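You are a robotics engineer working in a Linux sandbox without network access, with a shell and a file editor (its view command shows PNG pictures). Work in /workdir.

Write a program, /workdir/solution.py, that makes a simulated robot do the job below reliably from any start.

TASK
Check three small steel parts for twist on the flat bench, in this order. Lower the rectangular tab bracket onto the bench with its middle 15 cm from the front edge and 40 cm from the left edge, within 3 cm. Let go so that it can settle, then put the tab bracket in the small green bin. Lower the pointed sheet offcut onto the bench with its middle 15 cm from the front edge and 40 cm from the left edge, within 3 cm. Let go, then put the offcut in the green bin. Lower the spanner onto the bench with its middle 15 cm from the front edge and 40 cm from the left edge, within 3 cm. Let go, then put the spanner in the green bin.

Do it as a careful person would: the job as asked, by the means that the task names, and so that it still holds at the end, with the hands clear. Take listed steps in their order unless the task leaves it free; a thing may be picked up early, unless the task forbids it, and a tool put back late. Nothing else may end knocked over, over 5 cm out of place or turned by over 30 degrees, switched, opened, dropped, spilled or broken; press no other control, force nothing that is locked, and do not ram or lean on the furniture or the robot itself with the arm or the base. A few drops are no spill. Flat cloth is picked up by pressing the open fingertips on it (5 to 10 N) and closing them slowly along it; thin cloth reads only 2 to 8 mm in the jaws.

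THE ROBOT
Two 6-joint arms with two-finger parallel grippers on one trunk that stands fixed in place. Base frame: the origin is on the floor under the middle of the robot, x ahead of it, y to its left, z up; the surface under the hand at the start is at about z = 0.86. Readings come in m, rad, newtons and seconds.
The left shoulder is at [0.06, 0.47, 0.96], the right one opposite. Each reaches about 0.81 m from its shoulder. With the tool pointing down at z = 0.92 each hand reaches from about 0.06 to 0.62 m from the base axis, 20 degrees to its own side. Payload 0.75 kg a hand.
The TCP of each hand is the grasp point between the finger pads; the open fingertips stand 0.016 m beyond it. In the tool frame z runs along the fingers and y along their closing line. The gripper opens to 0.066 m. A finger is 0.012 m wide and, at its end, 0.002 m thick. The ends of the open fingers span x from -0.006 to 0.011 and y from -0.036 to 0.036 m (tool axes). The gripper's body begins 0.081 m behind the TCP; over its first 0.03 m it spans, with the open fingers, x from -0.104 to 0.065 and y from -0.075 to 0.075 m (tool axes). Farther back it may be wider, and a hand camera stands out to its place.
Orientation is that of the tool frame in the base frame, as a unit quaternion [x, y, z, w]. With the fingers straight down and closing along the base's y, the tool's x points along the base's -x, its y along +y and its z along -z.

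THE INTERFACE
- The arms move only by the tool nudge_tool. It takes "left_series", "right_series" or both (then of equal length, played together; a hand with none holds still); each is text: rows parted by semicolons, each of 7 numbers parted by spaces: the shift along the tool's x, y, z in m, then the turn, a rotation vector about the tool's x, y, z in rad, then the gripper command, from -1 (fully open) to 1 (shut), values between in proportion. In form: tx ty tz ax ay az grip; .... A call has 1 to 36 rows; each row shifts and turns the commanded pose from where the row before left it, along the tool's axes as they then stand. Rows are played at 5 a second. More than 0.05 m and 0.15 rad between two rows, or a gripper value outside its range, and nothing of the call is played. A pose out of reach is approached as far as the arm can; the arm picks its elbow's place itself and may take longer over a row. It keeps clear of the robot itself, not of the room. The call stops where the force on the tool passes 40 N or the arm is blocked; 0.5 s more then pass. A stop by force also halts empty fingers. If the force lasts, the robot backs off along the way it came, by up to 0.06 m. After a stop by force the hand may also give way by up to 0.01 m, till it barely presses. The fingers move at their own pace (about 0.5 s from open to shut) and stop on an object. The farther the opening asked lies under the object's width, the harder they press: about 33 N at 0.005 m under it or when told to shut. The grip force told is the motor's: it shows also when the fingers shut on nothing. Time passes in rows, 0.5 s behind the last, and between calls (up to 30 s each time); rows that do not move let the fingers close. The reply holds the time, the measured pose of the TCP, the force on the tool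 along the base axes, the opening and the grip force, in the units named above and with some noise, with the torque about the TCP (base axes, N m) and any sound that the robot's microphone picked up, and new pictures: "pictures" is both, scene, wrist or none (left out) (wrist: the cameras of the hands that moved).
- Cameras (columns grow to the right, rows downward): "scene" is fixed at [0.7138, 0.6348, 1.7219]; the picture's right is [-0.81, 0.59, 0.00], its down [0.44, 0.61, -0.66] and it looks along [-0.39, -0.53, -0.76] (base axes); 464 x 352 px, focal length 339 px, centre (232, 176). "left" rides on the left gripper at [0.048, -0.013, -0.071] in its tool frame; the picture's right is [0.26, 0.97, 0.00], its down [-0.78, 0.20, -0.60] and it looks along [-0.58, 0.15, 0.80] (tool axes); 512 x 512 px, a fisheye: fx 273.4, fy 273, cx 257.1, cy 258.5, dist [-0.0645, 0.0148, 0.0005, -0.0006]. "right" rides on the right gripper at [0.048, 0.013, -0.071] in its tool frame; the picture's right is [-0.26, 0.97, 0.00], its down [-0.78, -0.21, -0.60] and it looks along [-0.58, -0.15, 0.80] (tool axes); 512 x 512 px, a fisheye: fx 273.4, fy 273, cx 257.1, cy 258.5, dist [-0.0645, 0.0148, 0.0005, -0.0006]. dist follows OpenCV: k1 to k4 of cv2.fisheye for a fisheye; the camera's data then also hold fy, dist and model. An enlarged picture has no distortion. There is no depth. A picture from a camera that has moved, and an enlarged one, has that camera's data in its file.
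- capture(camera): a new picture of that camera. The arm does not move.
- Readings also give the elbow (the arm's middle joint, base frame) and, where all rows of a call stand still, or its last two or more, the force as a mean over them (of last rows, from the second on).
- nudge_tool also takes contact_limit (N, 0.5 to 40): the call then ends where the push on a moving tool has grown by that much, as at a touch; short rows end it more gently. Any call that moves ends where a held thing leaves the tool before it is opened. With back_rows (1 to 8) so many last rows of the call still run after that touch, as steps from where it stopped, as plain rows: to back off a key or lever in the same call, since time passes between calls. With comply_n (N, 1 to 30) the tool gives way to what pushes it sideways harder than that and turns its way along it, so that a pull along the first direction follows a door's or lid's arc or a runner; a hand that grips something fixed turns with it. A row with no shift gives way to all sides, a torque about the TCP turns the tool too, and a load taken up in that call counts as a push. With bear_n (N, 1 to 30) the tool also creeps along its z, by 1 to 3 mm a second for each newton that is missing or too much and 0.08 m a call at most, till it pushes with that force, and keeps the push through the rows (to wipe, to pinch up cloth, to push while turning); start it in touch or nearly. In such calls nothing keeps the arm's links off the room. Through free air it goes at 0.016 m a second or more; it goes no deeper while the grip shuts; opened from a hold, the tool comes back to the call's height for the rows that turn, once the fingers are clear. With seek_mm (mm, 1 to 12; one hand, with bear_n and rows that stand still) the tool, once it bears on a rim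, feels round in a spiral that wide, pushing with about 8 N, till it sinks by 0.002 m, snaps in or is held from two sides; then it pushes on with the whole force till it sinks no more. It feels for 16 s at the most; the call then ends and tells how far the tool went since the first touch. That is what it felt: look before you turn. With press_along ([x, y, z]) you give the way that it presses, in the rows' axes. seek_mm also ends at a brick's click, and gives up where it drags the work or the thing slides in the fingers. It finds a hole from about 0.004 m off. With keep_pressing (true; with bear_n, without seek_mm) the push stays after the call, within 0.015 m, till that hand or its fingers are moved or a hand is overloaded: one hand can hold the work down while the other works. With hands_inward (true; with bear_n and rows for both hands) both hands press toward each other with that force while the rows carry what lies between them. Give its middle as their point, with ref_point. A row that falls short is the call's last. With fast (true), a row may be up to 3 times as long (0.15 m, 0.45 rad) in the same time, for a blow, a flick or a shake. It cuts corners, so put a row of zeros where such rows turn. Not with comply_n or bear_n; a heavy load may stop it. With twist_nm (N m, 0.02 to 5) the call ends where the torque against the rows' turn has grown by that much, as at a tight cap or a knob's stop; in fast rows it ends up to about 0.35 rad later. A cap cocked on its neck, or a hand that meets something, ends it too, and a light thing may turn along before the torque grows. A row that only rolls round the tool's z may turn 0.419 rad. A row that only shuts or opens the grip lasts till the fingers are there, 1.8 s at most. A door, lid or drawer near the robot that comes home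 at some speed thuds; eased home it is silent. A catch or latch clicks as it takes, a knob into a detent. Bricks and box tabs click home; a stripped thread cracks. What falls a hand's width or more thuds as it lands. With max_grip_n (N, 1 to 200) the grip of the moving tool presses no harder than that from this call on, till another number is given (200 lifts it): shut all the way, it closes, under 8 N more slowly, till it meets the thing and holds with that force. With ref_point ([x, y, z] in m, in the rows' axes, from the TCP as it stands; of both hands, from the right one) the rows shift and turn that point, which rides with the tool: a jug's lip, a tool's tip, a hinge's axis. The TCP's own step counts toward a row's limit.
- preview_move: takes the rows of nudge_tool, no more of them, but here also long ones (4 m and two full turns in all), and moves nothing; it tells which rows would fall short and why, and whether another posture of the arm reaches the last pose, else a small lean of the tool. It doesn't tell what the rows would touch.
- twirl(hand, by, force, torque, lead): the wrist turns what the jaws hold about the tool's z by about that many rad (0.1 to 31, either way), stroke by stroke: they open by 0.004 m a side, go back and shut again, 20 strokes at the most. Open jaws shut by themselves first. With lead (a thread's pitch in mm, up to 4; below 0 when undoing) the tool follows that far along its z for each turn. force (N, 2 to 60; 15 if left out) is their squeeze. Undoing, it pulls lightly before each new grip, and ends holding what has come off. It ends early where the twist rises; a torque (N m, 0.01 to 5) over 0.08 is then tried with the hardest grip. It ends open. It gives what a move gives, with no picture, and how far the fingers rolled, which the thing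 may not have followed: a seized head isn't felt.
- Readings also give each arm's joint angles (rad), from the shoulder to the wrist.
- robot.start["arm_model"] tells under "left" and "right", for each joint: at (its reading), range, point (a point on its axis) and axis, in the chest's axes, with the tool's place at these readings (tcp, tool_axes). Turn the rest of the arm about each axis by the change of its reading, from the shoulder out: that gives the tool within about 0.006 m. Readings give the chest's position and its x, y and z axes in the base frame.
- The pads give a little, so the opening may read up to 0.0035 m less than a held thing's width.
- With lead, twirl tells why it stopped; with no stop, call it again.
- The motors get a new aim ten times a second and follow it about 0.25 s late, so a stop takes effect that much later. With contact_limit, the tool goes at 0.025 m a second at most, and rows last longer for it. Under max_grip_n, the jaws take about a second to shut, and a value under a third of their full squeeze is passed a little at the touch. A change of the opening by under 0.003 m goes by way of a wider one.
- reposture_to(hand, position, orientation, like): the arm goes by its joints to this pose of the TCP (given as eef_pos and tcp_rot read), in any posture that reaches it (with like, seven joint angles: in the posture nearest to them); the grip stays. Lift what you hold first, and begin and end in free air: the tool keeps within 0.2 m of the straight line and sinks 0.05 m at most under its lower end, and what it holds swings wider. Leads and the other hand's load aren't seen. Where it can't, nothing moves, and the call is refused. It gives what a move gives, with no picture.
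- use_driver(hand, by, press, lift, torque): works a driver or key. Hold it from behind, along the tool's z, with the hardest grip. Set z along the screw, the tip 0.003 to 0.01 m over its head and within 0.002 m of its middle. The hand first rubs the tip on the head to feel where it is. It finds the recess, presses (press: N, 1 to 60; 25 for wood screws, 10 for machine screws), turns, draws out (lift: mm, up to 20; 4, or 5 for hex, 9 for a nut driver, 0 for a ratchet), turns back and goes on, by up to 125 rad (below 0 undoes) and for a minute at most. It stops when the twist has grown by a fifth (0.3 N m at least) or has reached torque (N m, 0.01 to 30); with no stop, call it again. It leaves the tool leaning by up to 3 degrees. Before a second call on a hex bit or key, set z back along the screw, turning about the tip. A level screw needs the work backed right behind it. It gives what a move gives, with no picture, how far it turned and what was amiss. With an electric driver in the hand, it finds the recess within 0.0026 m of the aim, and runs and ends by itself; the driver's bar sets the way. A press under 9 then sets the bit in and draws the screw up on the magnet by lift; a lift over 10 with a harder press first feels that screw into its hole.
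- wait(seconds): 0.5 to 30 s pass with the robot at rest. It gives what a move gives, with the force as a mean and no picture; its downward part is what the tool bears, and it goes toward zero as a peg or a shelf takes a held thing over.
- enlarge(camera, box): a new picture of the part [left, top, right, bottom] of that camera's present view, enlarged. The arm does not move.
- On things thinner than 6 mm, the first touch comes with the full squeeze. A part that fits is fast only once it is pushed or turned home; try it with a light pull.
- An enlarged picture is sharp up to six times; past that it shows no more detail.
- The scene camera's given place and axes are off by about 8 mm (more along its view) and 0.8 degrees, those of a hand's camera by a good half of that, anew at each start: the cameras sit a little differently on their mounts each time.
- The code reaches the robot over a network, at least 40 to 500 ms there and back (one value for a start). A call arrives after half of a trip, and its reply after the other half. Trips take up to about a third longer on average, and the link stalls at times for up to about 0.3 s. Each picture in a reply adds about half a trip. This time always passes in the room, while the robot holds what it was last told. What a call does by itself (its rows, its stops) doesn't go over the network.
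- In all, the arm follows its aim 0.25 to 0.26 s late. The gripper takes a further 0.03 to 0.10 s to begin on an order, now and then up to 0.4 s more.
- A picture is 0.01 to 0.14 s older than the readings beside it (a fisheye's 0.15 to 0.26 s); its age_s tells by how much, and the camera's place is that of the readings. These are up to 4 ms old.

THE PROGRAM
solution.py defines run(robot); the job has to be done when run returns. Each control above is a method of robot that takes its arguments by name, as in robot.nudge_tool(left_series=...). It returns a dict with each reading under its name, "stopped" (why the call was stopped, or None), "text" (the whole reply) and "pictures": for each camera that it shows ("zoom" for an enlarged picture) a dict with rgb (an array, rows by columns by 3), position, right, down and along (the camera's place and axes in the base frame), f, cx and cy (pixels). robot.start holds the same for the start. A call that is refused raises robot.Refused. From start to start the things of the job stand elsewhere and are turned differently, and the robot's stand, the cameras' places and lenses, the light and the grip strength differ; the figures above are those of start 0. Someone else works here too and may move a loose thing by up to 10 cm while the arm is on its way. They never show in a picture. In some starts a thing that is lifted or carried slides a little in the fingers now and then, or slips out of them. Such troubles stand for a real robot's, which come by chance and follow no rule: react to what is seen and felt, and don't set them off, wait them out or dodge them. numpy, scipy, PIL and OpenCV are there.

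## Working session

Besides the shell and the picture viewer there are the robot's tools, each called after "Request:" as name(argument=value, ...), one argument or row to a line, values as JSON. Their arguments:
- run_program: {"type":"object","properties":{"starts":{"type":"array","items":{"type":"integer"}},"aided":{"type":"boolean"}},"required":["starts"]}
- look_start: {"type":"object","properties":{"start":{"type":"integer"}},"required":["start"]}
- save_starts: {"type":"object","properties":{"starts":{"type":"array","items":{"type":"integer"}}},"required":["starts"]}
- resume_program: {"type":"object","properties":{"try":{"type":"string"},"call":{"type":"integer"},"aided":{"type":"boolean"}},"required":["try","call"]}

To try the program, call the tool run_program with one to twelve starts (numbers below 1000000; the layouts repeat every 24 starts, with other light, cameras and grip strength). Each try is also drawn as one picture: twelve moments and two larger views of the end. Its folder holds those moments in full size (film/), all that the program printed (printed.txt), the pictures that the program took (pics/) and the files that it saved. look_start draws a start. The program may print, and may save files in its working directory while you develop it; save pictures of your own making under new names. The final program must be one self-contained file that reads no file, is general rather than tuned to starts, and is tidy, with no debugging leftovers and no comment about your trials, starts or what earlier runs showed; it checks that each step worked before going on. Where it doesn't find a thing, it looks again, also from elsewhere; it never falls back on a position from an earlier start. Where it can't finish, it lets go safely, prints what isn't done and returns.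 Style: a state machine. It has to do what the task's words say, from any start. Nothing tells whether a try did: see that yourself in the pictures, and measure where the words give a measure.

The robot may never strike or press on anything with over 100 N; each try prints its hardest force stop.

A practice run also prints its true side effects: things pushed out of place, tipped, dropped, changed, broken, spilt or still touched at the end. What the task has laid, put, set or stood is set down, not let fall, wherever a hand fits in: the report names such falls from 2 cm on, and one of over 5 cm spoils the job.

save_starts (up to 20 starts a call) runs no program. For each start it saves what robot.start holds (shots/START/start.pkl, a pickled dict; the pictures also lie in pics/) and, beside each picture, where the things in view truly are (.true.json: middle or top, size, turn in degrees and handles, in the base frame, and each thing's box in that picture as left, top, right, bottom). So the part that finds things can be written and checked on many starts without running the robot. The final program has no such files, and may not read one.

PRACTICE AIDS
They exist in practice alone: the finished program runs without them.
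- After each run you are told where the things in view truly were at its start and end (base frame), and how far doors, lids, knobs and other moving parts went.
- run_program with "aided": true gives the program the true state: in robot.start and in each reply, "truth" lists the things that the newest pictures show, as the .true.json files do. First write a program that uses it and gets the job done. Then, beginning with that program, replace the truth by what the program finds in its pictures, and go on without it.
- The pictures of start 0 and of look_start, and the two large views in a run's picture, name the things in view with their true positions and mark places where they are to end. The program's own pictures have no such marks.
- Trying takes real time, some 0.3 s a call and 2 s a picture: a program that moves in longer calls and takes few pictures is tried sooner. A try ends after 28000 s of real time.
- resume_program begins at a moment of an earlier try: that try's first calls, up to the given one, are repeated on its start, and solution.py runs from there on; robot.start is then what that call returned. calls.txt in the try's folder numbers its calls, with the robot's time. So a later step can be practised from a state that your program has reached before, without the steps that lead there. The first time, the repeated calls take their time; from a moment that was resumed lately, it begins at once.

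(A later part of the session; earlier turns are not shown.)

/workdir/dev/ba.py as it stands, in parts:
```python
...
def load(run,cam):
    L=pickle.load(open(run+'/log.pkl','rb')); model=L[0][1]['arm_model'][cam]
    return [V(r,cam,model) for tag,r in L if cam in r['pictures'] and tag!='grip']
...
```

```bash
cd /workdir; cat dev/ba.py; cat dev/edge.py; cat dev/look.py; cat dev/mont.py
```

```text
from edge import *
import sys,time
IDX=[0,1,3,4,5,6]
def fk(model,q):
    R=np.eye(3); t=np.zeros(3); ax=[];pt=[]
    for k,i in enumerate(IDX):
        a=np.array(model['axis'][i]); a=a/np.linalg.norm(a); p=np.array(model['point'][i])+[0,0,.96]
        ax.append(R@a); pt.append(R@p+t)
        D=Rot.from_rotvec(a*(q[k]-model['at'][i])).as_matrix()
        t=R@(p-D@p)+t; R=R@D
    return R,t,np.array(ax),np.array(pt)
RES=.00125; X0,Y0=.2,-.3; NX,NY=480,800
GX,GY=np.meshgrid(X0+RES*np.arange(NX),Y0+RES*np.arange(NY),indexing='ij')
GRID=np.stack([GX,GY,np.full_like(GX,ZB)],-1)
def rays(p,u):
    x=(u[:,0]-p['cx'])/p['f']; y=(u[:,1]-p['cy'])/p['fy']; d=np.hypot(x,y)+1e-12; th=d.copy(); k=p['dist']
    for _ in range(8): t2=th*th; th=d/(1+t2*(k[0]+t2*(k[1]+t2*(k[2]+t2*k[3]))))
    return np.c_[np.sin(th)*x/d,np.sin(th)*y/d,np.cos(th)]
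def unit(a): return a/np.linalg.norm(a,axis=-1,keepdims=True)
class V(View):
    def __init__(s,r,cam,model):
        View.__init__(s,r['pictures'][cam]); s.r=r; s.model=model
        s.q=np.array(r[cam+'_joint angles'])[IDX]; s.Rt=Rot.from_quat(r[cam+'_tcp_rot']).as_matrix(); s.tcp=np.array(r[cam+'_eef_pos']); s.F=np.array(r[cam+'_contact_force'])
        s.R0,s.t0=s.R,s.t; s.dev=np.zeros(6)
        rgb=cv2.GaussianBlur(s.p['rgb'].astype(np.float32),(0,0),1.5); g=rgb.mean(2)
        good=(g>62)&(rgb[...,1]<1.18*(rgb[...,0]+rgb[...,2])/2)&(g<250)
        s.good=cv2.erode(good.astype(np.uint8),np.ones((9,9)))
        s.log=np.log(s.p['rgb'].astype(np.float32).mean(2)+10)
    def pose(s,x,dev):
        R0,t0,_,_=fk(s.model,s.q); R1,t1,_,_=fk(s.model,s.q+x[:6]); D=R1@R0.T; d=t1-D@t0
        R=D@s.Rt@Rot.from_rotvec(x[6:9]).as_matrix()@s.Rt.T@s.R0; t=D@(s.t0+s.Rt@x[9:12])+d
        return Rot.from_rotvec(dev[:3]).as_matrix()@R,t+dev[3:]
    def tex(s):
        m=proj(s.p,GRID,s.R,s.t).astype(np.float32)
        g=cv2.remap(s.log,m[...,0],m[...,1],cv2.INTER_LINEAR); ok=cv2.remap(s.good,m[...,0],m[...,1],cv2.INTER_NEAREST)
        d=GRID-s.t; n=np.linalg.norm(d,axis=-1); ok=ok*((d@s.R[:,2])/n>.5)*(n*n/-d[...,2]/s.p['f']<.0035)
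        def hp(w):
            b=lambda a,k:cv2.GaussianBlur(a,(0,0),k)
            return (b(g*w,1.2)/(b(w,1.2)+1e-4)-b(g*w,4)/(b(w,4)+1e-4))*w
        w=ok.astype(np.float32); h=hp(w)
        w*=1-cv2.dilate((np.abs(h)>.11).astype(np.uint8),np.ones((13,13)))
        s.h=np.tanh(hp(w)/.03); s.w=w; s.ortho_pose=(s.R,s.t)
    def bearing(s,ij):
        X=np.c_[X0+RES*ij[:,0],Y0+RES*ij[:,1],np.full(len(ij),ZB)]; R,t=s.ortho_pose
        return unit((X-t)@R)
def match(a,b,reach,half=14):
    cover=cv2.blur(a.w*b.w,(2*half+1,)*2); out=[]
    for i in range(half+reach,NX-half-reach,22):
        for j in range(half+reach,NY-half-reach,22):
            if cover[i,j]<.75: continue
            T=a.h[i-half:i+half+1,j-half:j+half+1]; S=b.h[i-half-reach:i+half+reach+1,j-half-reach:j+half+reach+1]
            c=cv2.matchTemplate(S,T,cv2.TM_CCORR_NORMED); k,l=np.unravel_index(c.argmax(),c.shape)
            if c[k,l]<.5 or k in(0,2*reach) or l in(0,2*reach): continue
            H=np.array([[c[k+1,l]+c[k-1,l]-2*c[k,l],0],[0,c[k,l+1]+c[k,l-1]-2*c[k,l]]]); H[0,1]=H[1,0]=(c[k+1,l+1]+c[k-1,l-1]-c[k+1,l-1]-c[k-1,l+1])/4
            if np.linalg.eigvalsh(H)[1]>-.025: continue
            d=-np.linalg.solve(H,[(c[k+1,l]-c[k-1,l])/2,(c[k,l+1]-c[k,l-1])/2])
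            out.append((i,j,i+k-reach+d[0],j+l-reach+d[1],c[k,l]))
    out=np.array(out).reshape(-1,5)
    return a.bearing(out[:,:2]),b.bearing(out[:,2:4])
def skew(v):
    S=np.zeros(v.shape[:-1]+(3,3)); S[...,0,1]=-v[...,2];S[...,0,2]=v[...,1];S[...,1,2]=-v[...,0]; return S-np.swapaxes(S,-1,-2)
def transfer(a,b,ca,cb):
    da=ca@a.R.T; db=cb@b.R.T; arm=da*((ZB-a.t[2])/da[:,2])[:,None]; X=a.t+arm; e=X-b.t; n=np.linalg.norm(e,axis=1)
    e1=unit(np.cross(db,[0.3,.1,1e-3]+np.array([0,0,0]))); e2=np.cross(db,e1); E=np.stack([e1,e2],1)/n[:,None,None]
    P=np.eye(3)-da[:,:,None]*np.array([0,0,1.])/da[:,2,None,None]
    I=np.broadcast_to(np.eye(3),P.shape)
    r=(E@e[...,None])[...,0]; E=E-r[:,:,None]*e[:,None,:]/(n*n)[:,None,None]
    return r,E@P@np.concatenate([-skew(arm),I],2),E@np.concatenate([skew(e),-I],2)
SX=np.r_[.015,.01,.01,.04,.03,.05,[.005]*3,[.003]*3]
def solve(Vs,pairs,x,sdev,scales):
    n=len(Vs); N=12+6*n
    for sc in scales:
        A=np.zeros((6*n,N))
        for k,v in enumerate(Vs):
            v.R,v.t=v.pose(x,v.dev); A[6*k:6*k+6,12+6*k:18+6*k]=np.eye(6)
            for i in range(12):
                R,t=v.pose(x+1e-4*np.eye(12)[i],v.dev); A[6*k:6*k+6,i]=np.r_[Rot.from_matrix(R@v.R.T).as_rotvec(),t-v.t]/1e-4
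        H=np.zeros((6*n,6*n)); g=np.zeros(6*n); allr=[]
        for (i,j),(ca,cb) in pairs.items():
            if not len(ca): continue
            r,Ja,Jb=transfer(Vs[i],Vs[j],ca,cb); q=np.linalg.norm(r,axis=1); allr+=list(q)
            w=1/(1+(q/sc)**2)**2/max(sc,.003)**2
            J=np.concatenate([Ja,Jb],2); ix=np.r_[6*i:6*i+6,6*j:6*j+6]
            H[np.ix_(ix,ix)]+=np.einsum('n,nai,naj->ij',w,J,J); g[ix]+=np.einsum('n,nai,na->i',w,J,r)
        pw=1/np.r_[SX,np.tile(sdev,n)]**2; z=np.concatenate([x]+[v.dev for v in Vs])
        Hh=A.T@H@A+np.diag(pw); z=z-np.linalg.solve(Hh,A.T@g+pw*z); x=z[:12]
        for k,v in enumerate(Vs): v.dev=z[12+6*k:18+6*k]; v.R,v.t=v.pose(x,v.dev)
    allr=np.array(allr); print('matches',len(allr),'median px',np.median(allr)*273,'inl',np.mean(allr<.005))
    return x,np.linalg.inv(Hh)
def load(run,cam):
    L=pickle.load(open(run+'/log.pkl','rb')); model=L[0][1]['arm_model'][cam]
    return [V(r,cam,model) for tag,r in L if cam in r['pictures'] and tag!='grip']
if __name__=='__main__':
    Vs=load(sys.argv[1],sys.argv[2]); x=np.zeros(12); t0=time.time()
    for reach,sdev,scales in ((24,np.r_[[.003]*3,[.001]*3],(.08,.05,.03,.02,.01,.006)),(8,np.r_[[.01]*3,[.003]*3],(.02,.01,.006,.004)),(4,np.r_[[.02]*3,[.005]*3],(.006,.004,.003,.003))):
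        for v in Vs: v.tex()
        pairs={(i,j):match(Vs[i],Vs[j],reach) for i in range(len(Vs)) for j in range(i) if reach<20 or i-j<4}
        x,C=solve(Vs,pairs,x,sdev,scales)
    print('dq',np.degrees(x[:6]).round(2),'mount',np.degrees(x[6:9]).round(2),(x[9:]*1e3).round(1),time.time()-t0)
    for k,v in enumerate(Vs):
        D=Rot.from_rotvec(v.dev[:3]).as_matrix(); dt=v.dev[3:]+(D-np.eye(3))@(v.tcp-v.t0)
        print(v.tcp.round(2),'tot',np.degrees(Rot.from_matrix(v.R@v.R0.T).as_rotvec()).round(1),'dev',np.degrees(v.dev[:3]).round(2),'tcp',(dt*1e3).round(1),sum(len(m[0]) for ij,m in pairs.items() if k in ij),v.F.round())
    pickle.dump([(v.R,v.t) for v in Vs],open(sys.argv[1]+'/ba_%s.pkl'%sys.argv[2],'wb'))
    m=sum(v.h for v in Vs)/(sum(v.w for v in Vs)+.1)
    cv2.imwrite('../view/a.png',np.clip(128+m*250,0,255).astype(np.uint8))
from look import *
from scipy.optimize import least_squares
from scipy import ndimage as ndi
ZB=0.86
def seg(a,b,step,trim=0.0):
    a,b=np.array(a,float),np.array(b,float); l=np.linalg.norm(b-a); n=max(1,int(round((l-2*trim)/step)))
    s=(trim+(np.arange(n)+0.5)/n*(l-2*trim))/l
    return np.c_[a+s[:,None]*(b-a),np.tile((b-a)/l,(n,1))]
def poly(P,z,step,closed=True,trim=0.001):
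    P=[list(p)+[z] for p in P]
    return np.vstack([seg(P[i],P[(i+1)%len(P)],step,trim) for i in range(len(P)-(not closed))])
def arc(c,r,z,n,a0=0,a1=2*np.pi):
    a=a0+(np.arange(n)+.5)/n*(a1-a0)
    return np.c_[c[0]+r*np.cos(a),c[1]+r*np.sin(a),np.full(n,z),-np.sin(a),np.cos(a),np.zeros(n)]
def rect(a,b): return [(-a,-b),(a,-b),(a,b),(-a,b)]
MODEL={
 'bracket':np.vstack([poly([(.031,.016),(-.035,.016),(-.035,-.016),(.031,-.016)],.003,.003,False),arc((-.019,0),.0045,.003,8),
     seg((.032,-.012,.022),(.032,.012,.022),.004),seg((.035,-.012,.022),(.035,.012,.022),.004)]),
 'offcut':poly([(-.0345,-.0125),(.0375,-.0155),(.0225,.0155),(-.0345,-.0112)],.002,.003,False),
 'spanner':np.vstack([seg((-.06,-.0065,.005),(.045,-.0065,.005),.004),seg((-.06,.0065,.005),(.045,.0065,.005),.004),arc((-.0765,0),.0103,.009,12,.8,2*np.pi-.8),arc((.074,0),.0148,.007,5,.9,2.4),arc((.074,0),.0148,.007,5,-2.4,-.7)]),
 'bin':np.vstack([poly(rect(.095,.07),.06,.008,trim=.003),poly(rect(.083,.058),.06,.008,trim=.003)]),
}
def place(M,x,y,yaw):
    R=Rot.from_euler('z',yaw).as_matrix()
    return np.c_[M[:,:3]@R.T+[x,y,ZB],M[:,3:]@R.T]
def bench(xf,yl,back=False):
    out=[seg((xf,-.5,ZB),(xf,yl,ZB),.012),seg((xf,yl,ZB),(xf+.2,yl,ZB),.012)]
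    if back: out.append(seg((xf+.72,-.1,ZB),(xf+.72,yl,ZB),.03))
    return np.vstack(out)
class View:
    def __init__(s,p):
        s.p=p; s.R=camR(p); s.t=np.array(p['position']); rgb=p['rgb'].astype(np.float32)
        s.g=cv2.GaussianBlur(np.sqrt(rgb+4),(0,0),0.8)
        s.H,s.W=rgb.shape[:2]
        s.dark=cv2.GaussianBlur(rgb.max(2),(0,0),1)
    def lines(s,M,R,t):
        u=proj(s.p,M[:,:3],R,t); d=proj(s.p,M[:,:3]+1e-3*M[:,3:],R,t)-u
        d/=np.linalg.norm(d,axis=1,keepdims=True)+1e-9
        c=(M[:,:3]-t)@R
        ok=(c[:,2]/np.linalg.norm(c,axis=1)>0.5)&(u[:,0]>5)&(u[:,0]<s.W-5)&(u[:,1]>5)&(u[:,1]<s.H-5)
        return u,d,np.c_[-d[:,1],d[:,0]],ok
    def profile(s,u,d,n,reach):
        o=np.arange(-reach-1,reach+1.01,.5); acc=0
        for a in (-1.5,0,1.5):
            q=(u[:,None]+o[None,:,None]*n[:,None]+a*d[:,None]).astype(np.float32)
            acc=acc+cv2.remap(s.g,q[...,0],q[...,1],cv2.INTER_LINEAR,borderMode=cv2.BORDER_REPLICATE)/3
        return o[1:-1],np.sqrt(((acc[:,2:]-acc[:,:-2])**2).mean(2))
    def match(s,M,R,t,reach):
        u,d,n,ok=s.lines(M,R,t); o,g=s.profile(u,d,n,reach)
        peak=(g[:,1:-1]>=g[:,:-2])&(g[:,1:-1]>g[:,2:])
        sc=np.where(peak,np.minimum(g[:,1:-1],1.0)*np.exp(-.5*(o[1:-1]/(reach*.8))**2)+.05*g[:,1:-1],0)
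        k=sc.argmax(1)+1; i=np.arange(len(u))
        a,b,c=g[i,k-1],g[i,k],g[i,k+1]
        off=o[k]+.25*(a-c)/np.minimum(a-2*b+c,-1e-6)
        ok&=(b>.12)&(sc.max(1)>0)
        return u+off[:,None]*n,n,ok
def draw(v,M,R,t,scale=1):
    im=cv2.resize(bgr(v.p),None,fx=scale,fy=scale,interpolation=cv2.INTER_CUBIC); u,d,n,ok=v.lines(M,R,t)
    for q in u[ok]: cv2.circle(im,tuple(int(round(((x+.5)*scale-.5)*16)) for x in q),14,(0,0,255),-1,cv2.LINE_AA,4)
    return im
def world(r,T=None,back=True):
    T=T or r['truth']; out=[]
    for t in T:
        for n in MODEL:
            if n in t['name']: out.append(place(MODEL[n],*t['centre'][:2],np.radians(t['yaw'])))
        if 'bench' in t['name']: out.append(bench(t['centre'][0]-.36,t['centre'][1]+1.21,back))
    return np.vstack(out)
def coarse(v,M,piv,x0=None,span=6):
    g=v.g.mean(2); gx=cv2.Sobel(g,cv2.CV_32F,1,0)/8; gy=cv2.Sobel(g,cv2.CV_32F,0,1)/8
    m=np.hypot(gx,gy)+1e-6; w=m/(m+.25)/m**2
    F=cv2.GaussianBlur(np.dstack([(gx*gx-gy*gy)*w,2*gx*gy*w]),(0,0),2.5)
    best=(-1e9,None); x0=np.zeros(3) if x0 is None else x0
    for st,sp in ((1.2,span),(.5,1.0)):
        a=np.radians(np.arange(-sp,sp+.01,st))
        for dx in np.stack(np.meshgrid(a,a,a),-1).reshape(-1,3):
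            D=Rot.from_rotvec(x0+dx).as_matrix(); R=D@v.R; t=piv+D@(v.t-piv)
            u,d,n,ok=v.lines(M,R,t); q=np.round(u[ok]).astype(int); n=n[ok]
            f=F[q[:,1],q[:,0]]; sc=(f[:,0]*(n[:,0]**2-n[:,1]**2)+f[:,1]*2*n[:,0]*n[:,1]).sum()
            if sc>best[0]: best=(sc,x0+dx,R,t)
        x0=best[1]
    return best[2],best[3]
def fitpose(v,M,R,t,reaches=(12,8,5,3,2,2)):
    for reach in reaches:
        q,n,ok=v.match(M,R,t,reach)
        def res(x): return np.r_[((proj(v.p,M[ok,:3],Rot.from_rotvec(x[:3]).as_matrix()@R,t+x[3:])-q[ok])*n[ok]).sum(1),x[:3]*10,x[3:]*30]
        s=least_squares(res,np.zeros(6),loss='cauchy',f_scale=reach/4)
        R=Rot.from_rotvec(s.x[:3]).as_matrix()@R; t=t+s.x[3:]
    r=res(s.x)[:-6]; 
    C=np.linalg.inv(s.jac.T@s.jac)
    return R,t,np.mean(np.abs(r)<.7),ok.sum(),np.sqrt(np.diag(C))
import sys; sys.path.insert(0,'/workdir/dev')
from base import *
from mont import mont
def bgr(p): return np.ascontiguousarray(p['rgb'][...,::-1])
def ortho(p,c,yaw,hu,hv,z,res,R=None,t=None):
    u=np.arange(-hu,hu+res/2,res); v=np.arange(-hv,hv+res/2,res)
    U,V=np.meshgrid(u,-v); cs,sn=np.cos(yaw),np.sin(yaw)
    X=np.stack([c[0]+cs*U-sn*V,c[1]+sn*U+cs*V,np.full_like(U,z)],-1)
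    m=proj(p,X,R,t).astype(np.float32)
    return cv2.remap(bgr(p),m[...,0],m[...,1],cv2.INTER_CUBIC)
def grid(im,hu,hv,res,step=0.01):
    im=im.copy()
    for k in range(-20,21):
        x=int(round((hu+k*step)/res)); y=int(round((hv-k*step)/res))
        cv2.line(im,(x,0),(x,8),(0,255,255),1); cv2.putText(im,str(int(round(k*step*1e3))),(x-8,20),0,0.35,(0,255,255),1)
        cv2.line(im,(0,y),(8,y),(0,255,255),1); cv2.putText(im,str(int(round(k*step*1e3))),(10,y+4),0,0.35,(0,255,255),1)
        for j in range(-20,21): cv2.circle(im,(x,int(round((hv-j*step)/res))),1,(0,0,255),-1)
    return im
import sys,cv2,numpy as np,glob
def mont(ims,cols,size=None):
    h=max(i.shape[0] for i in ims); w=max(i.shape[1] for i in ims)
    out=np.zeros((h*((len(ims)+cols-1)//cols),w*cols,3),np.uint8)
    for k,i in enumerate(ims):
        if i.ndim==2: i=cv2.cvtColor(i,cv2.COLOR_GRAY2BGR)
        out[k//cols*h:k//cols*h+i.shape[0],k%cols*w:k%cols*w+i.shape[1]]=i
    if size: out=cv2.resize(out,None,fx=size,fy=size,interpolation=cv2.INTER_AREA)
    return out
if __name__=='__main__':
    out,cols,sc=sys.argv[1],int(sys.argv[2]),float(sys.argv[3])
    ims=[]
    for f in sys.argv[4:]:
        im=cv2.imread(f); cv2.putText(im,f.split('/')[-1][:-4],(3,16),0,0.55,(0,255,255),1); ims.append(im)
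    cv2.imwrite(out,mont(ims,cols,sc))
```

```bash
cd /workdir; cat dev/m5.py; cat dev/m6.py; cat dev/e4.py
```

```text
from ba import *
def pose(model,q):
    R,t,ax,pt=fk(model,q); A=np.array(model['tool_axes']).T; u,_,v=np.linalg.svd(A)
    return R@u@v,R@(np.array(model['tcp'])+[0,0,.96])+t,ax,pt
def ik(model,q,p,R):
    q=q.copy()
    for _ in range(30):
        Rq,pq,ax,pt=pose(model,q); J=np.r_[ax.T,np.cross(ax,pq-pt).T]
        q+=np.linalg.solve(J.T@J+1e-6*np.eye(6),J.T@np.r_[Rot.from_matrix(R@Rq.T).as_rotvec(),p-pq])
    return q
if __name__=='__main__':
  V=[(.33,.40,1.12,0,0),(.33,.15,1.10,0,0),(.40,.32,1.05,-90,0),(.38,.20,1.05,-90,0),(.38,.2,1.05,-45,0),(.36,.12,1.05,90,0),(.36,.3,1.05,90,0),(.36,.3,1.05,45,0),
       (.42,.3,1.05,135,0),(.30,.3,1.02,0,0),(.44,.21,1.0,-35,20),(.44,.21,.96,-90,0),(.44,.21,1.0,-90,0),(.44,.21,.96,-90,0),(.40,.0,1.02,-55,20),(.40,-.05,1.02,-55,30),(.40,.1,1.02,-55,-10),
       (.36,.35,.97,-90,0),(.36,.35,1.05,-90,0),(.5,.4,1.0,-90,0),(.33,.40,1.12,0,0)]
  for s in (4,10):
    L=pickle.load(open('../runs/005_start%d/log.pkl'%s,'rb')); m=L[0][1]['arm_model']['left']; q0=np.array(L[0][1]['left_joint angles'])[IDX]
    for (x,y,z,yaw,lean),(tag,r) in zip(V,L[1:]):
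        q=np.array(r['left_joint angles'])[IDX]; qc=ik(m,q,np.array([x,y,z]),down(np.radians(yaw),np.radians(lean)))
        Rq,pq,ax,pt=pose(m,q); J=np.r_[ax.T,np.cross(ax,pq-pt).T]; tau=J.T@np.r_[r['left_torque'],r['left_contact_force']]
        f=lambda a,fm:' '.join(fm%v for v in a)
        print('move',f((q-q0)*1e3,'%5.0f'),'| lag',f((qc-q)*1e3,'%4.0f'),'| tau',f(-tau,'%5.2f'),'| fk',f((pq-r['left_eef_pos'])*1e3,'%4.1f')); q0=q
    print()
from edge import *
L=pickle.load(open('../runs/006_start3/log.pkl','rb')); ims=[]
for tag,r in L:
    if tag!='sz_hand': continue
    p=r['pictures']['zoom']; R=Rot.from_quat(r['left_tcp_rot']).as_matrix(); t=np.array(r['left_eef_pos'])
    v=camR(p)[:,2]; ax=0 if abs(R[:,0]@v)<.5 else 1
    res=.0004; hu,hv=.12,.1
    U,V=np.meshgrid(np.arange(-hu,hu+res/2,res),-np.arange(-hv,hv+res/2,res))
    X=t+U[...,None]*R[:,ax]-(V[...,None]+.07)*R[:,2]; m=proj(p,X).astype(np.float32)
    im=cv2.remap(bgr(p),m[...,0],m[...,1],cv2.INTER_CUBIC); im=(255*(im/255.)**.7).astype(np.uint8)
    im=grid(im,hu,hv,res,.02); cv2.putText(im,'xy'[ax],(40,60),0,1,(0,255,255),2); ims.append(im)
cv2.imwrite('../view/a.png',mont(ims,2))
def run(robot):
    log('start',robot.start)
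    a=Arm(robot,'left')
    sc=robot.start['pictures']['scene']
    p=np.array([.58,.25,.97]); v=p+[-.05,0,.04]-sc['position']; v/=np.linalg.norm(v)
    z=np.array([0,0,-1.]); z=z-v*(v@z); z/=np.linalg.norm(z)
    for roll,g in ((0,-1),(0,0.6),(90,0.6),(-90,0.6)):
        R=np.array([v,np.cross(z,v),z]).T@Rot.from_euler('z',roll,degrees=True).as_matrix()
        a.go(p+[0,0,.01],R,g=g,tag='pose',hold=2)
        zoom_at(robot,'scene',sc,p-.07*z,0.13,'sz_hand')
    a.go([.44,.21,1.0],down(0),g=0.2,tag='a')
    for tgt,yaw in (([.45,.2,.92],0),([.5,.3,.92],-1.5),([.42,.2,.92],1.0)):
        tgt=np.array(tgt); R=down(yaw)
        a.go(tgt+[0,0,.04],R,tag='above')
        a.go(tgt,tag='down',step=.02)
        for k in range(4):
            mp,mR=a.meas(); a.go(a.p+tgt-mp,R@mR.T@a.R,tag='fix')
            mp,mR=a.meas(); print('     left',((mp-tgt)*1e3).round(1),np.degrees(Rot.from_matrix(mR@R.T).as_rotvec()).round(2))
        a.go(a.p-[0,0,.03],tag='low',step=.01)
        for k in range(8):
            a.go(a.p-[0,0,.004],tag='step',hold=0); print('     z',a.meas()[0])
        a.go(a.p+[0,0,.05],tag='up')
        a.go(a.p-[0,0,.03],tag='dn')
        a.go(a.p-[0,0,.03],tag='touch',step=.004,contact_limit=4); print('     z',a.meas()[0])
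        a.p,a.R=a.meas()
        a.go(tag='zero',hold=2)
        a.go(a.p+[0,0,.03],tag='up')
        a.go(a.p-[0,0,.025],tag='dn')
        a.go(tag='bear',hold=8,bear_n=4); print('     z',a.meas()[0]); print(a.r['text'].split('\n')[-3:])
        a.p,a.R=a.meas()
        a.go(a.p+[0,0,.03],tag='up')
    dump()
```

```bash
cd /workdir/dev; python - <<'E'
import re
s=open('m6.py').read()
s=s.replace("    if tag!='sz_hand': continue\n    p=r['pictures']['zoom'];","    if tag=='pose': last=r\n    if tag!='sz_hand': continue\n    p=r['pictures']['zoom']; r=last;")
open('m6.py','w').write(s)
E
python m6.py
```

```text
(no output)
```

View /workdir/view/a.png

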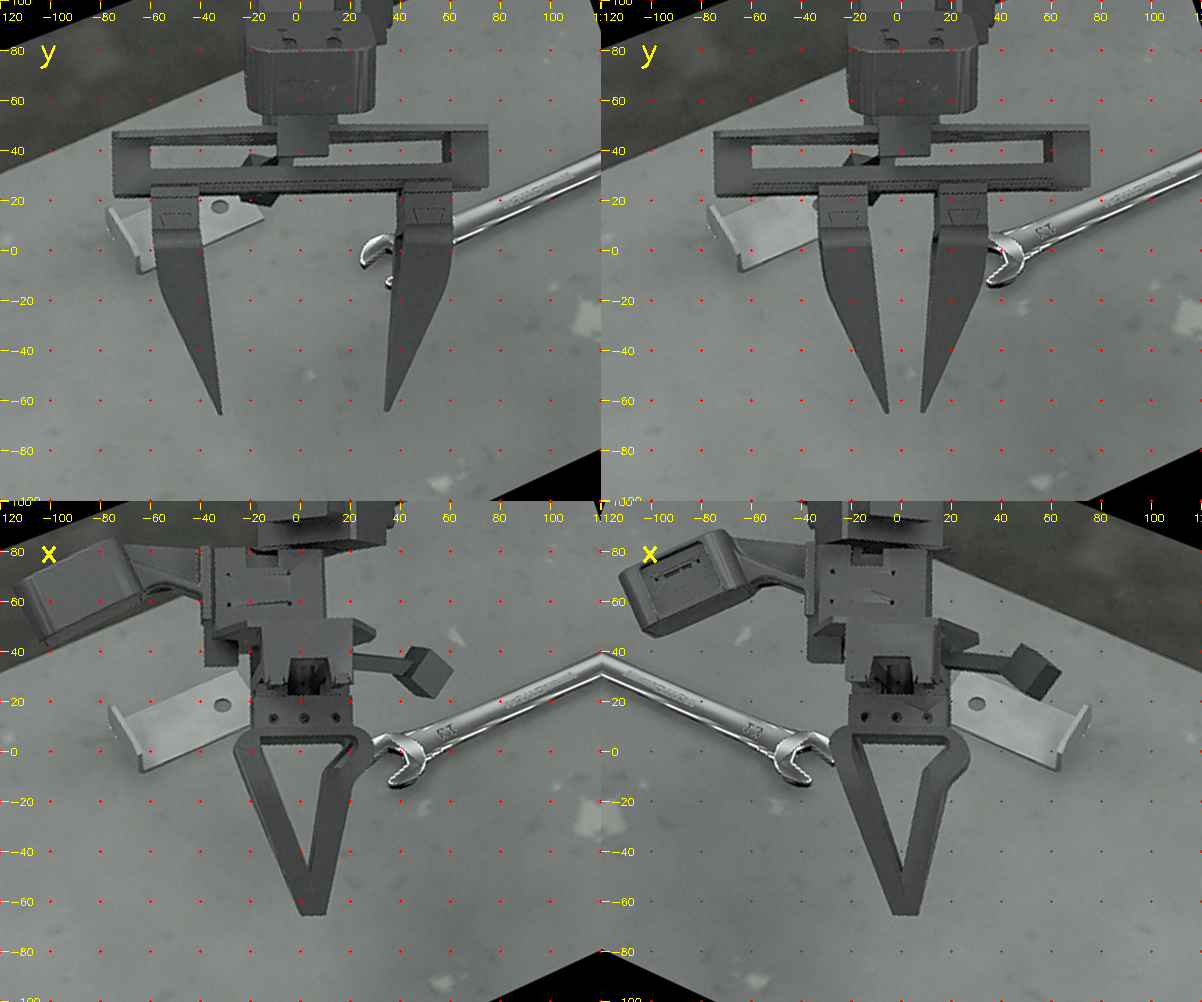

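View /workdir/start0/pics/000_scene.png

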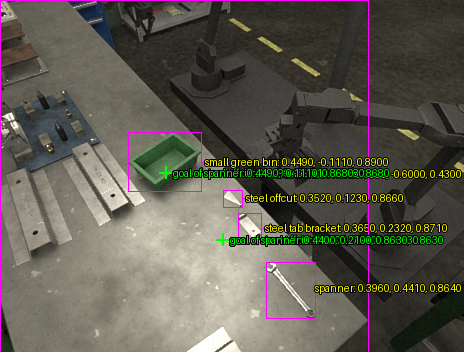

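View /workdir/start0/pics/000_left.png

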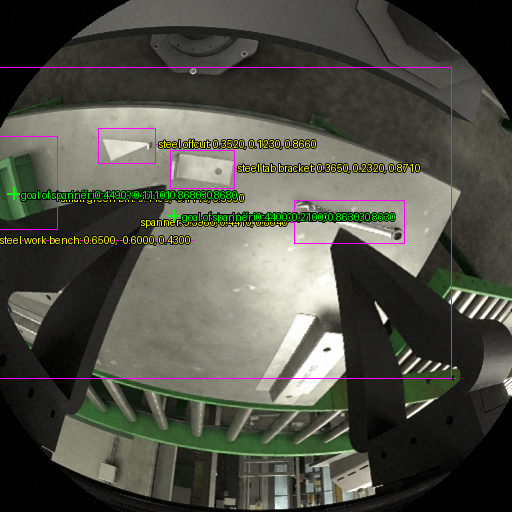

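```bash
cd /workdir/dev; python m5.py; python - <<'E'
import json,glob,numpy as np,pickle
for s in range(24):
    T={}
    for f in glob.glob('../shots/%d/pics/*.true.json'%s):
        d=json.load(open(f))
        for t in (d if isinstance(d,list) else d.get('things',d.get('truth',[]))): T[t['name']]=t
    b=[t for n,t in T.items() if 'green bin' in n]
    if not b: print(s,'none',list(T)); continue
    b=b[0]; c=np.array(b['centre'][:2]); l=c-[.06,.47]; r=c-[.06,-.47]
    off=lambda v:min(abs((np.degrees(np.arctan2(v[1],v[0]))-b['yaw']-k*35+90)%180-90) for k in (1,-1))
    print(s,c,'yaw %4.0f'%b['yaw'],'L %.3f off %2.0f  R %.3f off %2.0f'%(np.linalg.norm(l),off(l),np.linalg.norm(r),off(r)))
E
```

```text
move  -391  -100    75     3    22  -393 | lag   -1  -14   -2   -3    9    2 | tau -0.34  0.48  4.53 -0.26  2.86 -0.01 | fk -0.4  0.1 -0.2
move   605   457  -494    -3    30   608 | lag   10    2   -2    1   -0   10 | tau  0.12 -1.98 -5.92  0.05 -3.51  0.01 | fk  0.3  0.3 -0.1
move  -445  -162   410     2  -230 -2014 | lag    1  -20    0   -3    1   -1 | tau -0.15  0.85  5.10 -0.12  2.94 -0.05 | fk -0.2  0.0 -0.0
move   287   141  -209    -2    47   284 | lag   -1    1   -5   -1    6    1 | tau  0.43 -2.14 -5.84  0.09 -3.08  0.02 | fk -0.5 -0.1  0.2
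move     0     2    -2    -2     0   780 | lag   -1   -1   -3    2    6    6 | tau  0.32 -1.28 -3.25  0.09 -1.64  0.04 | fk -0.1 -0.2 -0.2
move   162   149  -222    -3    73  2526 | lag   -2   11  -17    5    7   -3 | tau  0.65 -2.77 -6.61  0.18 -3.94  0.06 | fk -0.1 -0.3 -0.3
move  -349  -386   531     5  -131  -349 | lag    0  -15    9    1   -6   -1 | tau -0.27  0.35  3.73 -0.11  2.54 -0.05 | fk  0.1  0.0 -0.5
move     0    -2     3     3    -3  -784 | lag    0  -13    5   -2   -2   -2 | tau -0.44  0.72  4.95 -0.14  2.68 -0.01 | fk  0.2  0.3  0.2
move   -75   159  -206     2    36  1487 | lag    1    6   -9   -5    3    8 | tau -0.24 -1.68 -5.59 -0.02 -2.93  0.06 | fk  0.6  0.0 -0.1
move   173  -312   475    -3  -150 -2173 | lag    3  -15    3   -2    0   -1 | tau  0.51  0.37  4.83  0.32  2.68 -0.03 | fk -0.4 -0.2 -0.3
move   -14   312  -274     0  -387  -625 | lag   -1    9   -5    3  -15   -6 | tau -0.65 -1.74 -5.79 -0.21 -3.56 -0.04 | fk  0.0  0.1  0.3
move    -6   248  -256     1   347  -954 | lag    7    6  -10   -4    3   -8 | tau  0.41 -1.69 -6.00  0.04 -3.53 -0.12 | fk  0.2  0.6 -0.6
move     0     0  -107     0   122     0 | lag    7  -13   -9   -4    5   -8 | tau  0.43 -2.99 -5.03  0.08 -2.23 -0.02 | fk  0.1  1.1 -0.1
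move     2     5    89     0  -120    -2 | lag    5    1    8   -4    1   -6 | tau  0.18  2.77  2.79 -0.03  0.50 -0.05 | fk  0.1 -0.0 -0.1
move   349   204  -482    -1   -60   946 | lag   -1   -5    5    4   -1    0 | tau -0.11 -3.57 -7.63 -0.10 -5.56  0.04 | fk -0.1 -0.3  0.0
move    56    40   -26   -35  -178    64 | lag   -2   -2    6   12  -15   -4 | tau  0.78 -2.69 -6.82  0.05 -5.58 -0.02 | fk  0.3 -0.1  1.2
move  -160   126  -307    12   863  -176 | lag   -4   -4   10   -3   -3   -1 | tau -0.46 -3.15 -6.08 -0.28 -5.37 -0.03 | fk -0.3  0.1  0.6
move  -454  -799  1388    21  -746 -1054 | lag   -5  -19    9   -1   -5   -5 | tau -0.47  0.13  4.58 -0.20  2.62 -0.01 | fk -0.1  0.0 -0.3
move    -6   -42  -212     0   264    -5 | lag    1  -25    2   -1   -2   -1 | tau -0.45 -2.60 -2.55 -0.18  0.28 -0.04 | fk  0.1  0.4 -0.2
move  -221   398  -366     3   -47  -222 | lag   -1    1  -11   -4    1   -1 | tau -0.17 -1.94 -6.00  0.02 -3.89 -0.00 | fk -0.3  0.2 -0.5
move    85  -538   265     6   272  1656 | lag   10  -14    0   -9    7    9 | tau  0.26 -0.04  4.02  0.12  2.95  0.04 | fk -0.2  0.1  0.1

move  -120   -26     2     0    35  -119 | lag   -4  -23    7   -2   -0   -5 | tau -0.51 -0.58  2.05 -0.28  2.15 -0.02 | fk  0.1 -0.1 -0.0
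move   612   448  -485    -4    21   608 | lag    1    2   -2    3   -1    3 | tau  0.08 -1.65 -5.22 -0.09 -3.08  0.08 | fk  0.2  0.3  0.6
move  -452  -160   408     0  -225 -2020 | lag   -1  -22    2    1   -4   -2 | tau -0.22  0.64  4.98 -0.29  2.80 -0.05 | fk -0.0  0.4 -0.0
move   283   138  -206    -1    45   281 | lag    1    2   -6    2    3    2 | tau  0.23 -1.62 -5.17  0.03 -2.76  0.06 | fk  0.1  0.0 -0.1
move     2     1    -5     0     4   779 | lag   -1    1   -1    3   -1    9 | tau  0.09  0.63  0.33  0.18 -0.45  0.03 | fk -0.3 -0.7  0.6
move   158   156  -227     0    70  2518 | lag    2    6  -10    4    3    8 | tau  0.51 -1.86 -5.22  0.18 -3.58  0.01 | fk  0.5  0.7  0.4
move  -331  -375   536     0  -135  -324 | lag  -13  -31   11    4   -6  -14 | tau -0.36  0.17  4.64 -0.14  2.69 -0.06 | fk -0.0  0.0 -0.1
move   -11    -6     4     1     0  -791 | lag   -3  -25    7    3   -6   -9 | tau -0.25 -0.25  3.00 -0.23  2.02 -0.01 | fk -0.1  0.1  0.3
move   -73   149  -212     0    35  1485 | lag   -4    4   -3    2    1    3 | tau -0.56 -0.95 -4.22 -0.35 -2.39  0.03 | fk  0.4  0.2  0.3
move   168  -308   480     2  -148 -2178 | lag    3  -21    6    1   -4   -1 | tau  0.33  0.01  4.44  0.32  2.46 -0.02 | fk -0.2 -0.2  0.5
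move    -7   311  -268     0  -400  -621 | lag   -8    4   -9    5   -6  -10 | tau  0.01 -0.95 -4.69  0.12 -3.18  0.04 | fk -0.2 -0.3  0.1
move    -9   245  -262     2   356  -960 | lag    3    4   -9   -3    3   -6 | tau -0.00 -1.86 -5.73 -0.16 -3.22 -0.07 | fk -0.4  0.1 -0.1
move     2     1  -110    -2   126     0 | lag    1  -16   -4   -1    1   -6 | tau  0.41 -2.60 -4.13  0.10 -1.67 -0.02 | fk  0.1 -0.1 -0.0
move     0     2    91     0  -115     0 | lag    1    1   10   -1   -8   -6 | tau  0.60  2.52  2.09  0.13  0.07 -0.05 | fk -0.1  0.1 -0.2
move   340   192  -449     3   -79   942 | lag    3    7  -25    3    9    4 | tau  0.39 -2.52 -6.36  0.06 -5.01  0.03 | fk  0.2 -0.0 -0.3
move    58    45   -28   -27  -185    58 | lag    1    5  -22    3    2    6 | tau  0.64 -1.85 -5.98  0.11 -5.09  0.00 | fk -0.7 -0.4  0.9
move  -156   128  -316    -2   873  -164 | lag   -5    1   -9    2    4   -4 | tau  0.13 -2.46 -4.96 -0.12 -4.38  0.05 | fk -0.6 -0.1  0.3
move  -454  -784  1377    21  -751 -1049 | lag   -6  -28    1    4    7  -13 | tau -0.72 -0.05  3.74 -0.30  2.23 -0.00 | fk -0.1  0.1  0.3
move    -7   -54  -204     0   264    -5 | lag    1  -23  -14    4   10   -8 | tau -0.47 -2.38 -1.92 -0.21  0.63 -0.05 | fk -0.1  0.4  0.0
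move  -221   398  -386     2   -39  -231 | lag   -1    3   -7    2    5    1 | tau -0.65 -1.50 -5.48 -0.15 -3.24 -0.03 | fk  0.0 -0.5  0.4
move    87  -532   266     5   271  1657 | lag    7  -18    3   -2   12   10 | tau  0.41 -0.04  3.93  0.39  2.97  0.01 | fk  0.2  0.1 -0.1

0 [ 0.449 -0.111] yaw -169 L 0.699 off 32  R 0.529 off  3
1 [ 0.417 -0.07 ] yaw  -86 L 0.647 off  6  R 0.536 off 11
2 [ 0.422 -0.044] yaw  100 L 0.629 off 10  R 0.559 off 15
3 [ 0.433 -0.058] yaw  -25 L 0.646 off  5  R 0.556 off 38
4 [ 0.391 -0.095] yaw   71 L 0.655 off 14  R 0.500 off 13
5 [ 0.395 -0.003] yaw   87 L 0.580 off  3  R 0.575 off  2
6 [0.364 0.009] yaw  -67 L 0.552 off 25  R 0.567 off 20
7 [ 0.396 -0.085] yaw   91 L 0.649 off  5  R 0.511 off  7
8 [ 0.414 -0.027] yaw   98 L 0.610 off  8  R 0.567 off 12
9 [ 0.361 -0.097] yaw   23 L 0.642 off 50  R 0.479 off  7
10 [ 0.345 -0.114] yaw  117 L 0.650 off 34  R 0.456 off 31
11 [ 0.305 -0.032] yaw   96 L 0.559 off 15  R 0.502 off  0
12 [ 0.41 -0.04] yaw  -32 L 0.619 off 11  R 0.554 off 48
13 [ 0.413 -0.072] yaw  -12 L 0.647 off 10  R 0.532 off 25
14 [0.395 0.002] yaw   62 L 0.576 off 29  R 0.579 off 28
15 [ 0.321 -0.017] yaw   86 L 0.553 off  3  R 0.523 off  9
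16 [ 0.418 -0.042] yaw  144 L 0.625 off 16  R 0.558 off 51
17 [ 0.485 -0.074] yaw  -88 L 0.690 off  1  R 0.581 off 14
18 [ 0.318 -0.138] yaw  114 L 0.660 off 34  R 0.420 off 27
19 [ 0.388 -0.024] yaw   71 L 0.593 off 18  R 0.554 off 18
20 [ 0.419 -0.064] yaw   84 L 0.643 off  5  R 0.542 off  0
21 [ 0.35  -0.035] yaw -109 L 0.582 off 14  R 0.523 off 20
22 [ 0.38  -0.073] yaw   -8 L 0.630 off 16  R 0.510 off 24
23 [ 0.404 -0.134] yaw  110 L 0.695 off 25  R 0.481 off 31
```

```bash
cd /workdir/dev; df -h /workdir | tail -1; python - <<'E'
import pickle,numpy as np,json,glob
s=pickle.load(open('../shots/0/start.pkl','rb'))
print([k for k in s]); 
for k,v in s['arm_model']['left'].items(): print(k,v)
print(s['arm_model']['right']['range'])
print({k:v for k,v in s['pictures']['left'].items() if k!='rgb'})
for n in range(24):
    s=pickle.load(open('../shots/%d/start.pkl'%n,'rb'))
    T={}
    for f in glob.glob('../shots/%d/pics/*.true.json'%n):
        d=json.load(open(f))
        for t in (d if isinstance(d,list) else d.get('things',d.get('truth',[]))): T[t['name']]=t
    b=[t for k,t in T.items() if 'bench' in k][0]; xf=b['centre'][0]-.36; yl=b['centre'][1]+1.21
    g=lambda nm:[np.round(t['centre'][:2],2).tolist() for k,t in T.items() if nm in k and 'goal' not in k]
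    print(n,np.round(s['left_eef_pos'],2),np.round(s['right_eef_pos'],2),'xf %.2f spot %.2f %.2f'%(xf,xf+.15,yl-.4),g('bracket'),g('offcut'),g('spanner'))
E
```

```text
/dev/vda        252G  1.7G   80G   3% /
['stopped', 'text', 'time', 'left_eef_pos', 'left_tcp_rot', 'left_contact_force', 'left_torque', 'left_gripper_width', 'left_grip_force', 'left_joint angles', 'left_elbow', 'right_eef_pos', 'right_tcp_rot', 'right_contact_force', 'right_torque', 'right_gripper_width', 'right_grip_force', 'right_joint angles', 'right_elbow', 'chest position', 'chest axes', 'pictures', 'arm_model']
at [0.64019, -0.17034, 0.0, 1.59925, 0.00105, 1.72002, 0.63879]
range [[-3.05433, 3.05433], [-1.81514, 1.22173], [0.0, 0.0], [0.03491, 3.10669], [-3.05433, 3.05433], [-1.8326, 2.19911], [-3.05433, 3.05433]]
point [[0.06, 0.47, -0.048], [0.06, 0.47, 0.0], [0.06, 0.47, 0.0], [0.0663, 0.4653, 0.3058], [0.2251, 0.3471, 0.334], [0.3045, 0.2879, 0.3482], [0.3038, 0.2883, 0.2434]]
axis [[0.0, 0.0, -1.0], [0.5973, 0.802, 0.0], [0.0, 0.0, 0.0], [0.5973, 0.802, 0.0], [-0.794, 0.5913, -0.1414], [0.5974, 0.8019, -0.0011], [0.0065, -0.0035, 1.0]]
slides [False, False, False, False, False, False, False]
tcp [0.3032, 0.2886, 0.1484]
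tool_axes [[-1.0, 0.0007, 0.0057], [0.0007, 1.0, 0.0035], [-0.0057, 0.0035, -1.0]]
[[-3.05433, 3.05433], [-1.81514, 1.22173], [0.0, 0.0], [0.03491, 3.10669], [-3.05433, 3.05433], [-1.8326, 2.19911], [-3.05433, 3.05433]]
{'position': array([0.2547, 0.2766, 1.18  ]), 'right': array([-0.2547,  0.9671,  0.0043]), 'down': array([0.7789, 0.2025, 0.5936]), 'along': array([ 0.5731,  0.1546, -0.8048]), 'f': 273.4, 'cx': 257.1, 'cy': 258.5, 'fy': 273.0, 'dist': array([-0.0645,  0.0148,  0.0005, -0.0006]), 'model': 'fisheye', 'age_s': 0.185}
0 [0.3  0.29 1.11] [ 0.3  -0.47  1.16] xf 0.29 spot 0.44 0.21 [[0.36, 0.23]] [[0.35, 0.12]] [[0.4, 0.44]]
1 [0.34 0.49 1.14] [ 0.3  -0.47  1.16] xf 0.29 spot 0.44 0.21 [[0.34, 0.33]] [[0.35, 0.11]] [[0.3, 0.48]]
2 [0.31 0.47 1.16] [ 0.3  -0.47  1.16] xf 0.29 spot 0.44 0.26 [[0.4, 0.36]] [[0.37, 0.15]] [[0.51, 0.51]]
3 [0.38 0.41 1.13] [ 0.3  -0.47  1.16] xf 0.34 spot 0.49 0.21 [[0.41, 0.29]] [[0.4, 0.12]] [[0.48, 0.44]]
4 [0.31 0.28 1.11] [ 0.3  -0.47  1.16] xf 0.29 spot 0.44 0.21 [[0.34, 0.25]] [[0.36, 0.15]] [[0.47, 0.39]]
5 [0.36 0.44 1.13] [ 0.3  -0.47  1.16] xf 0.29 spot 0.44 0.26 [[0.32, 0.37]] [[0.41, 0.18]] [[0.34, 0.52]]
6 [0.34 0.47 1.11] [ 0.3  -0.47  1.16] xf 0.24 spot 0.39 0.26 [[0.28, 0.4]] [[0.27, 0.26]] [[0.39, 0.41]]
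7 [0.36 0.33 1.11] [ 0.3  -0.47  1.16] xf 0.29 spot 0.44 0.21 [[0.46, 0.33]] [[0.42, 0.07]] [[0.44, 0.5]]
8 [0.3  0.3  1.15] [ 0.3  -0.47  1.16] xf 0.34 spot 0.49 0.21 [[0.48, 0.33]] [[0.36, 0.15]] [[0.4, 0.27]]
9 [0.26 0.38 1.2 ] [ 0.3  -0.47  1.16] xf 0.24 spot 0.39 0.21 [[0.3, 0.3]] [[0.41, 0.07]] [[0.3, 0.47]]
10 [0.33 0.36 1.11] [ 0.3  -0.47  1.16] xf 0.24 spot 0.39 0.21 [[0.3, 0.26]] [[0.37, 0.07]] [[0.3, 0.5]]
11 [0.26 0.36 1.13] [ 0.3  -0.47  1.16] xf 0.24 spot 0.39 0.21 [[0.26, 0.34]] [[0.3, 0.2]] [[0.32, 0.35]]
12 [0.26 0.36 1.19] [ 0.3  -0.47  1.16] xf 0.29 spot 0.44 0.21 [[0.32, 0.29]] [[0.34, 0.17]] [[0.4, 0.53]]
13 [0.37 0.32 1.11] [ 0.3  -0.47  1.16] xf 0.29 spot 0.44 0.21 [[0.32, 0.28]] [[0.35, 0.12]] [[0.36, 0.29]]
14 [0.35 0.48 1.15] [ 0.3  -0.47  1.16] xf 0.29 spot 0.44 0.26 [[0.3, 0.24]] [[0.36, 0.26]] [[0.53, 0.41]]
15 [0.26 0.32 1.2 ] [ 0.3  -0.47  1.16] xf 0.24 spot 0.39 0.21 [[0.27, 0.42]] [[0.3, 0.28]] [[0.43, 0.51]]
16 [0.32 0.46 1.14] [ 0.3  -0.47  1.16] xf 0.29 spot 0.44 0.26 [[0.36, 0.39]] [[0.44, 0.14]] [[0.51, 0.51]]
17 [0.38 0.44 1.11] [ 0.3  -0.47  1.16] xf 0.29 spot 0.44 0.21 [[0.35, 0.37]] [[0.34, 0.18]] [[0.5, 0.38]]
18 [0.3  0.29 1.17] [ 0.3  -0.47  1.16] xf 0.24 spot 0.39 0.21 [[0.31, 0.32]] [[0.4, 0.1]] [[0.48, 0.38]]
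19 [0.27 0.32 1.17] [ 0.3  -0.47  1.16] xf 0.29 spot 0.44 0.21 [[0.32, 0.3]] [[0.36, 0.21]] [[0.45, 0.36]]
20 [0.4  0.45 1.11] [ 0.3  -0.47  1.16] xf 0.29 spot 0.44 0.21 [[0.43, 0.29]] [[0.47, 0.12]] [[0.38, 0.52]]
21 [0.3  0.36 1.16] [ 0.3  -0.47  1.16] xf 0.24 spot 0.39 0.21 [[0.38, 0.36]] [[0.3, 0.2]] [[0.34, 0.53]]
22 [0.35 0.38 1.11] [ 0.3  -0.47  1.16] xf 0.29 spot 0.44 0.21 [[0.32, 0.38]] [[0.35, 0.12]] [[0.39, 0.47]]
23 [0.33 0.4  1.11] [ 0.3  -0.47  1.16] xf 0.24 spot 0.39 0.21 [[0.26, 0.39]] [[0.28, 0.22]] [[0.51, 0.43]]
```

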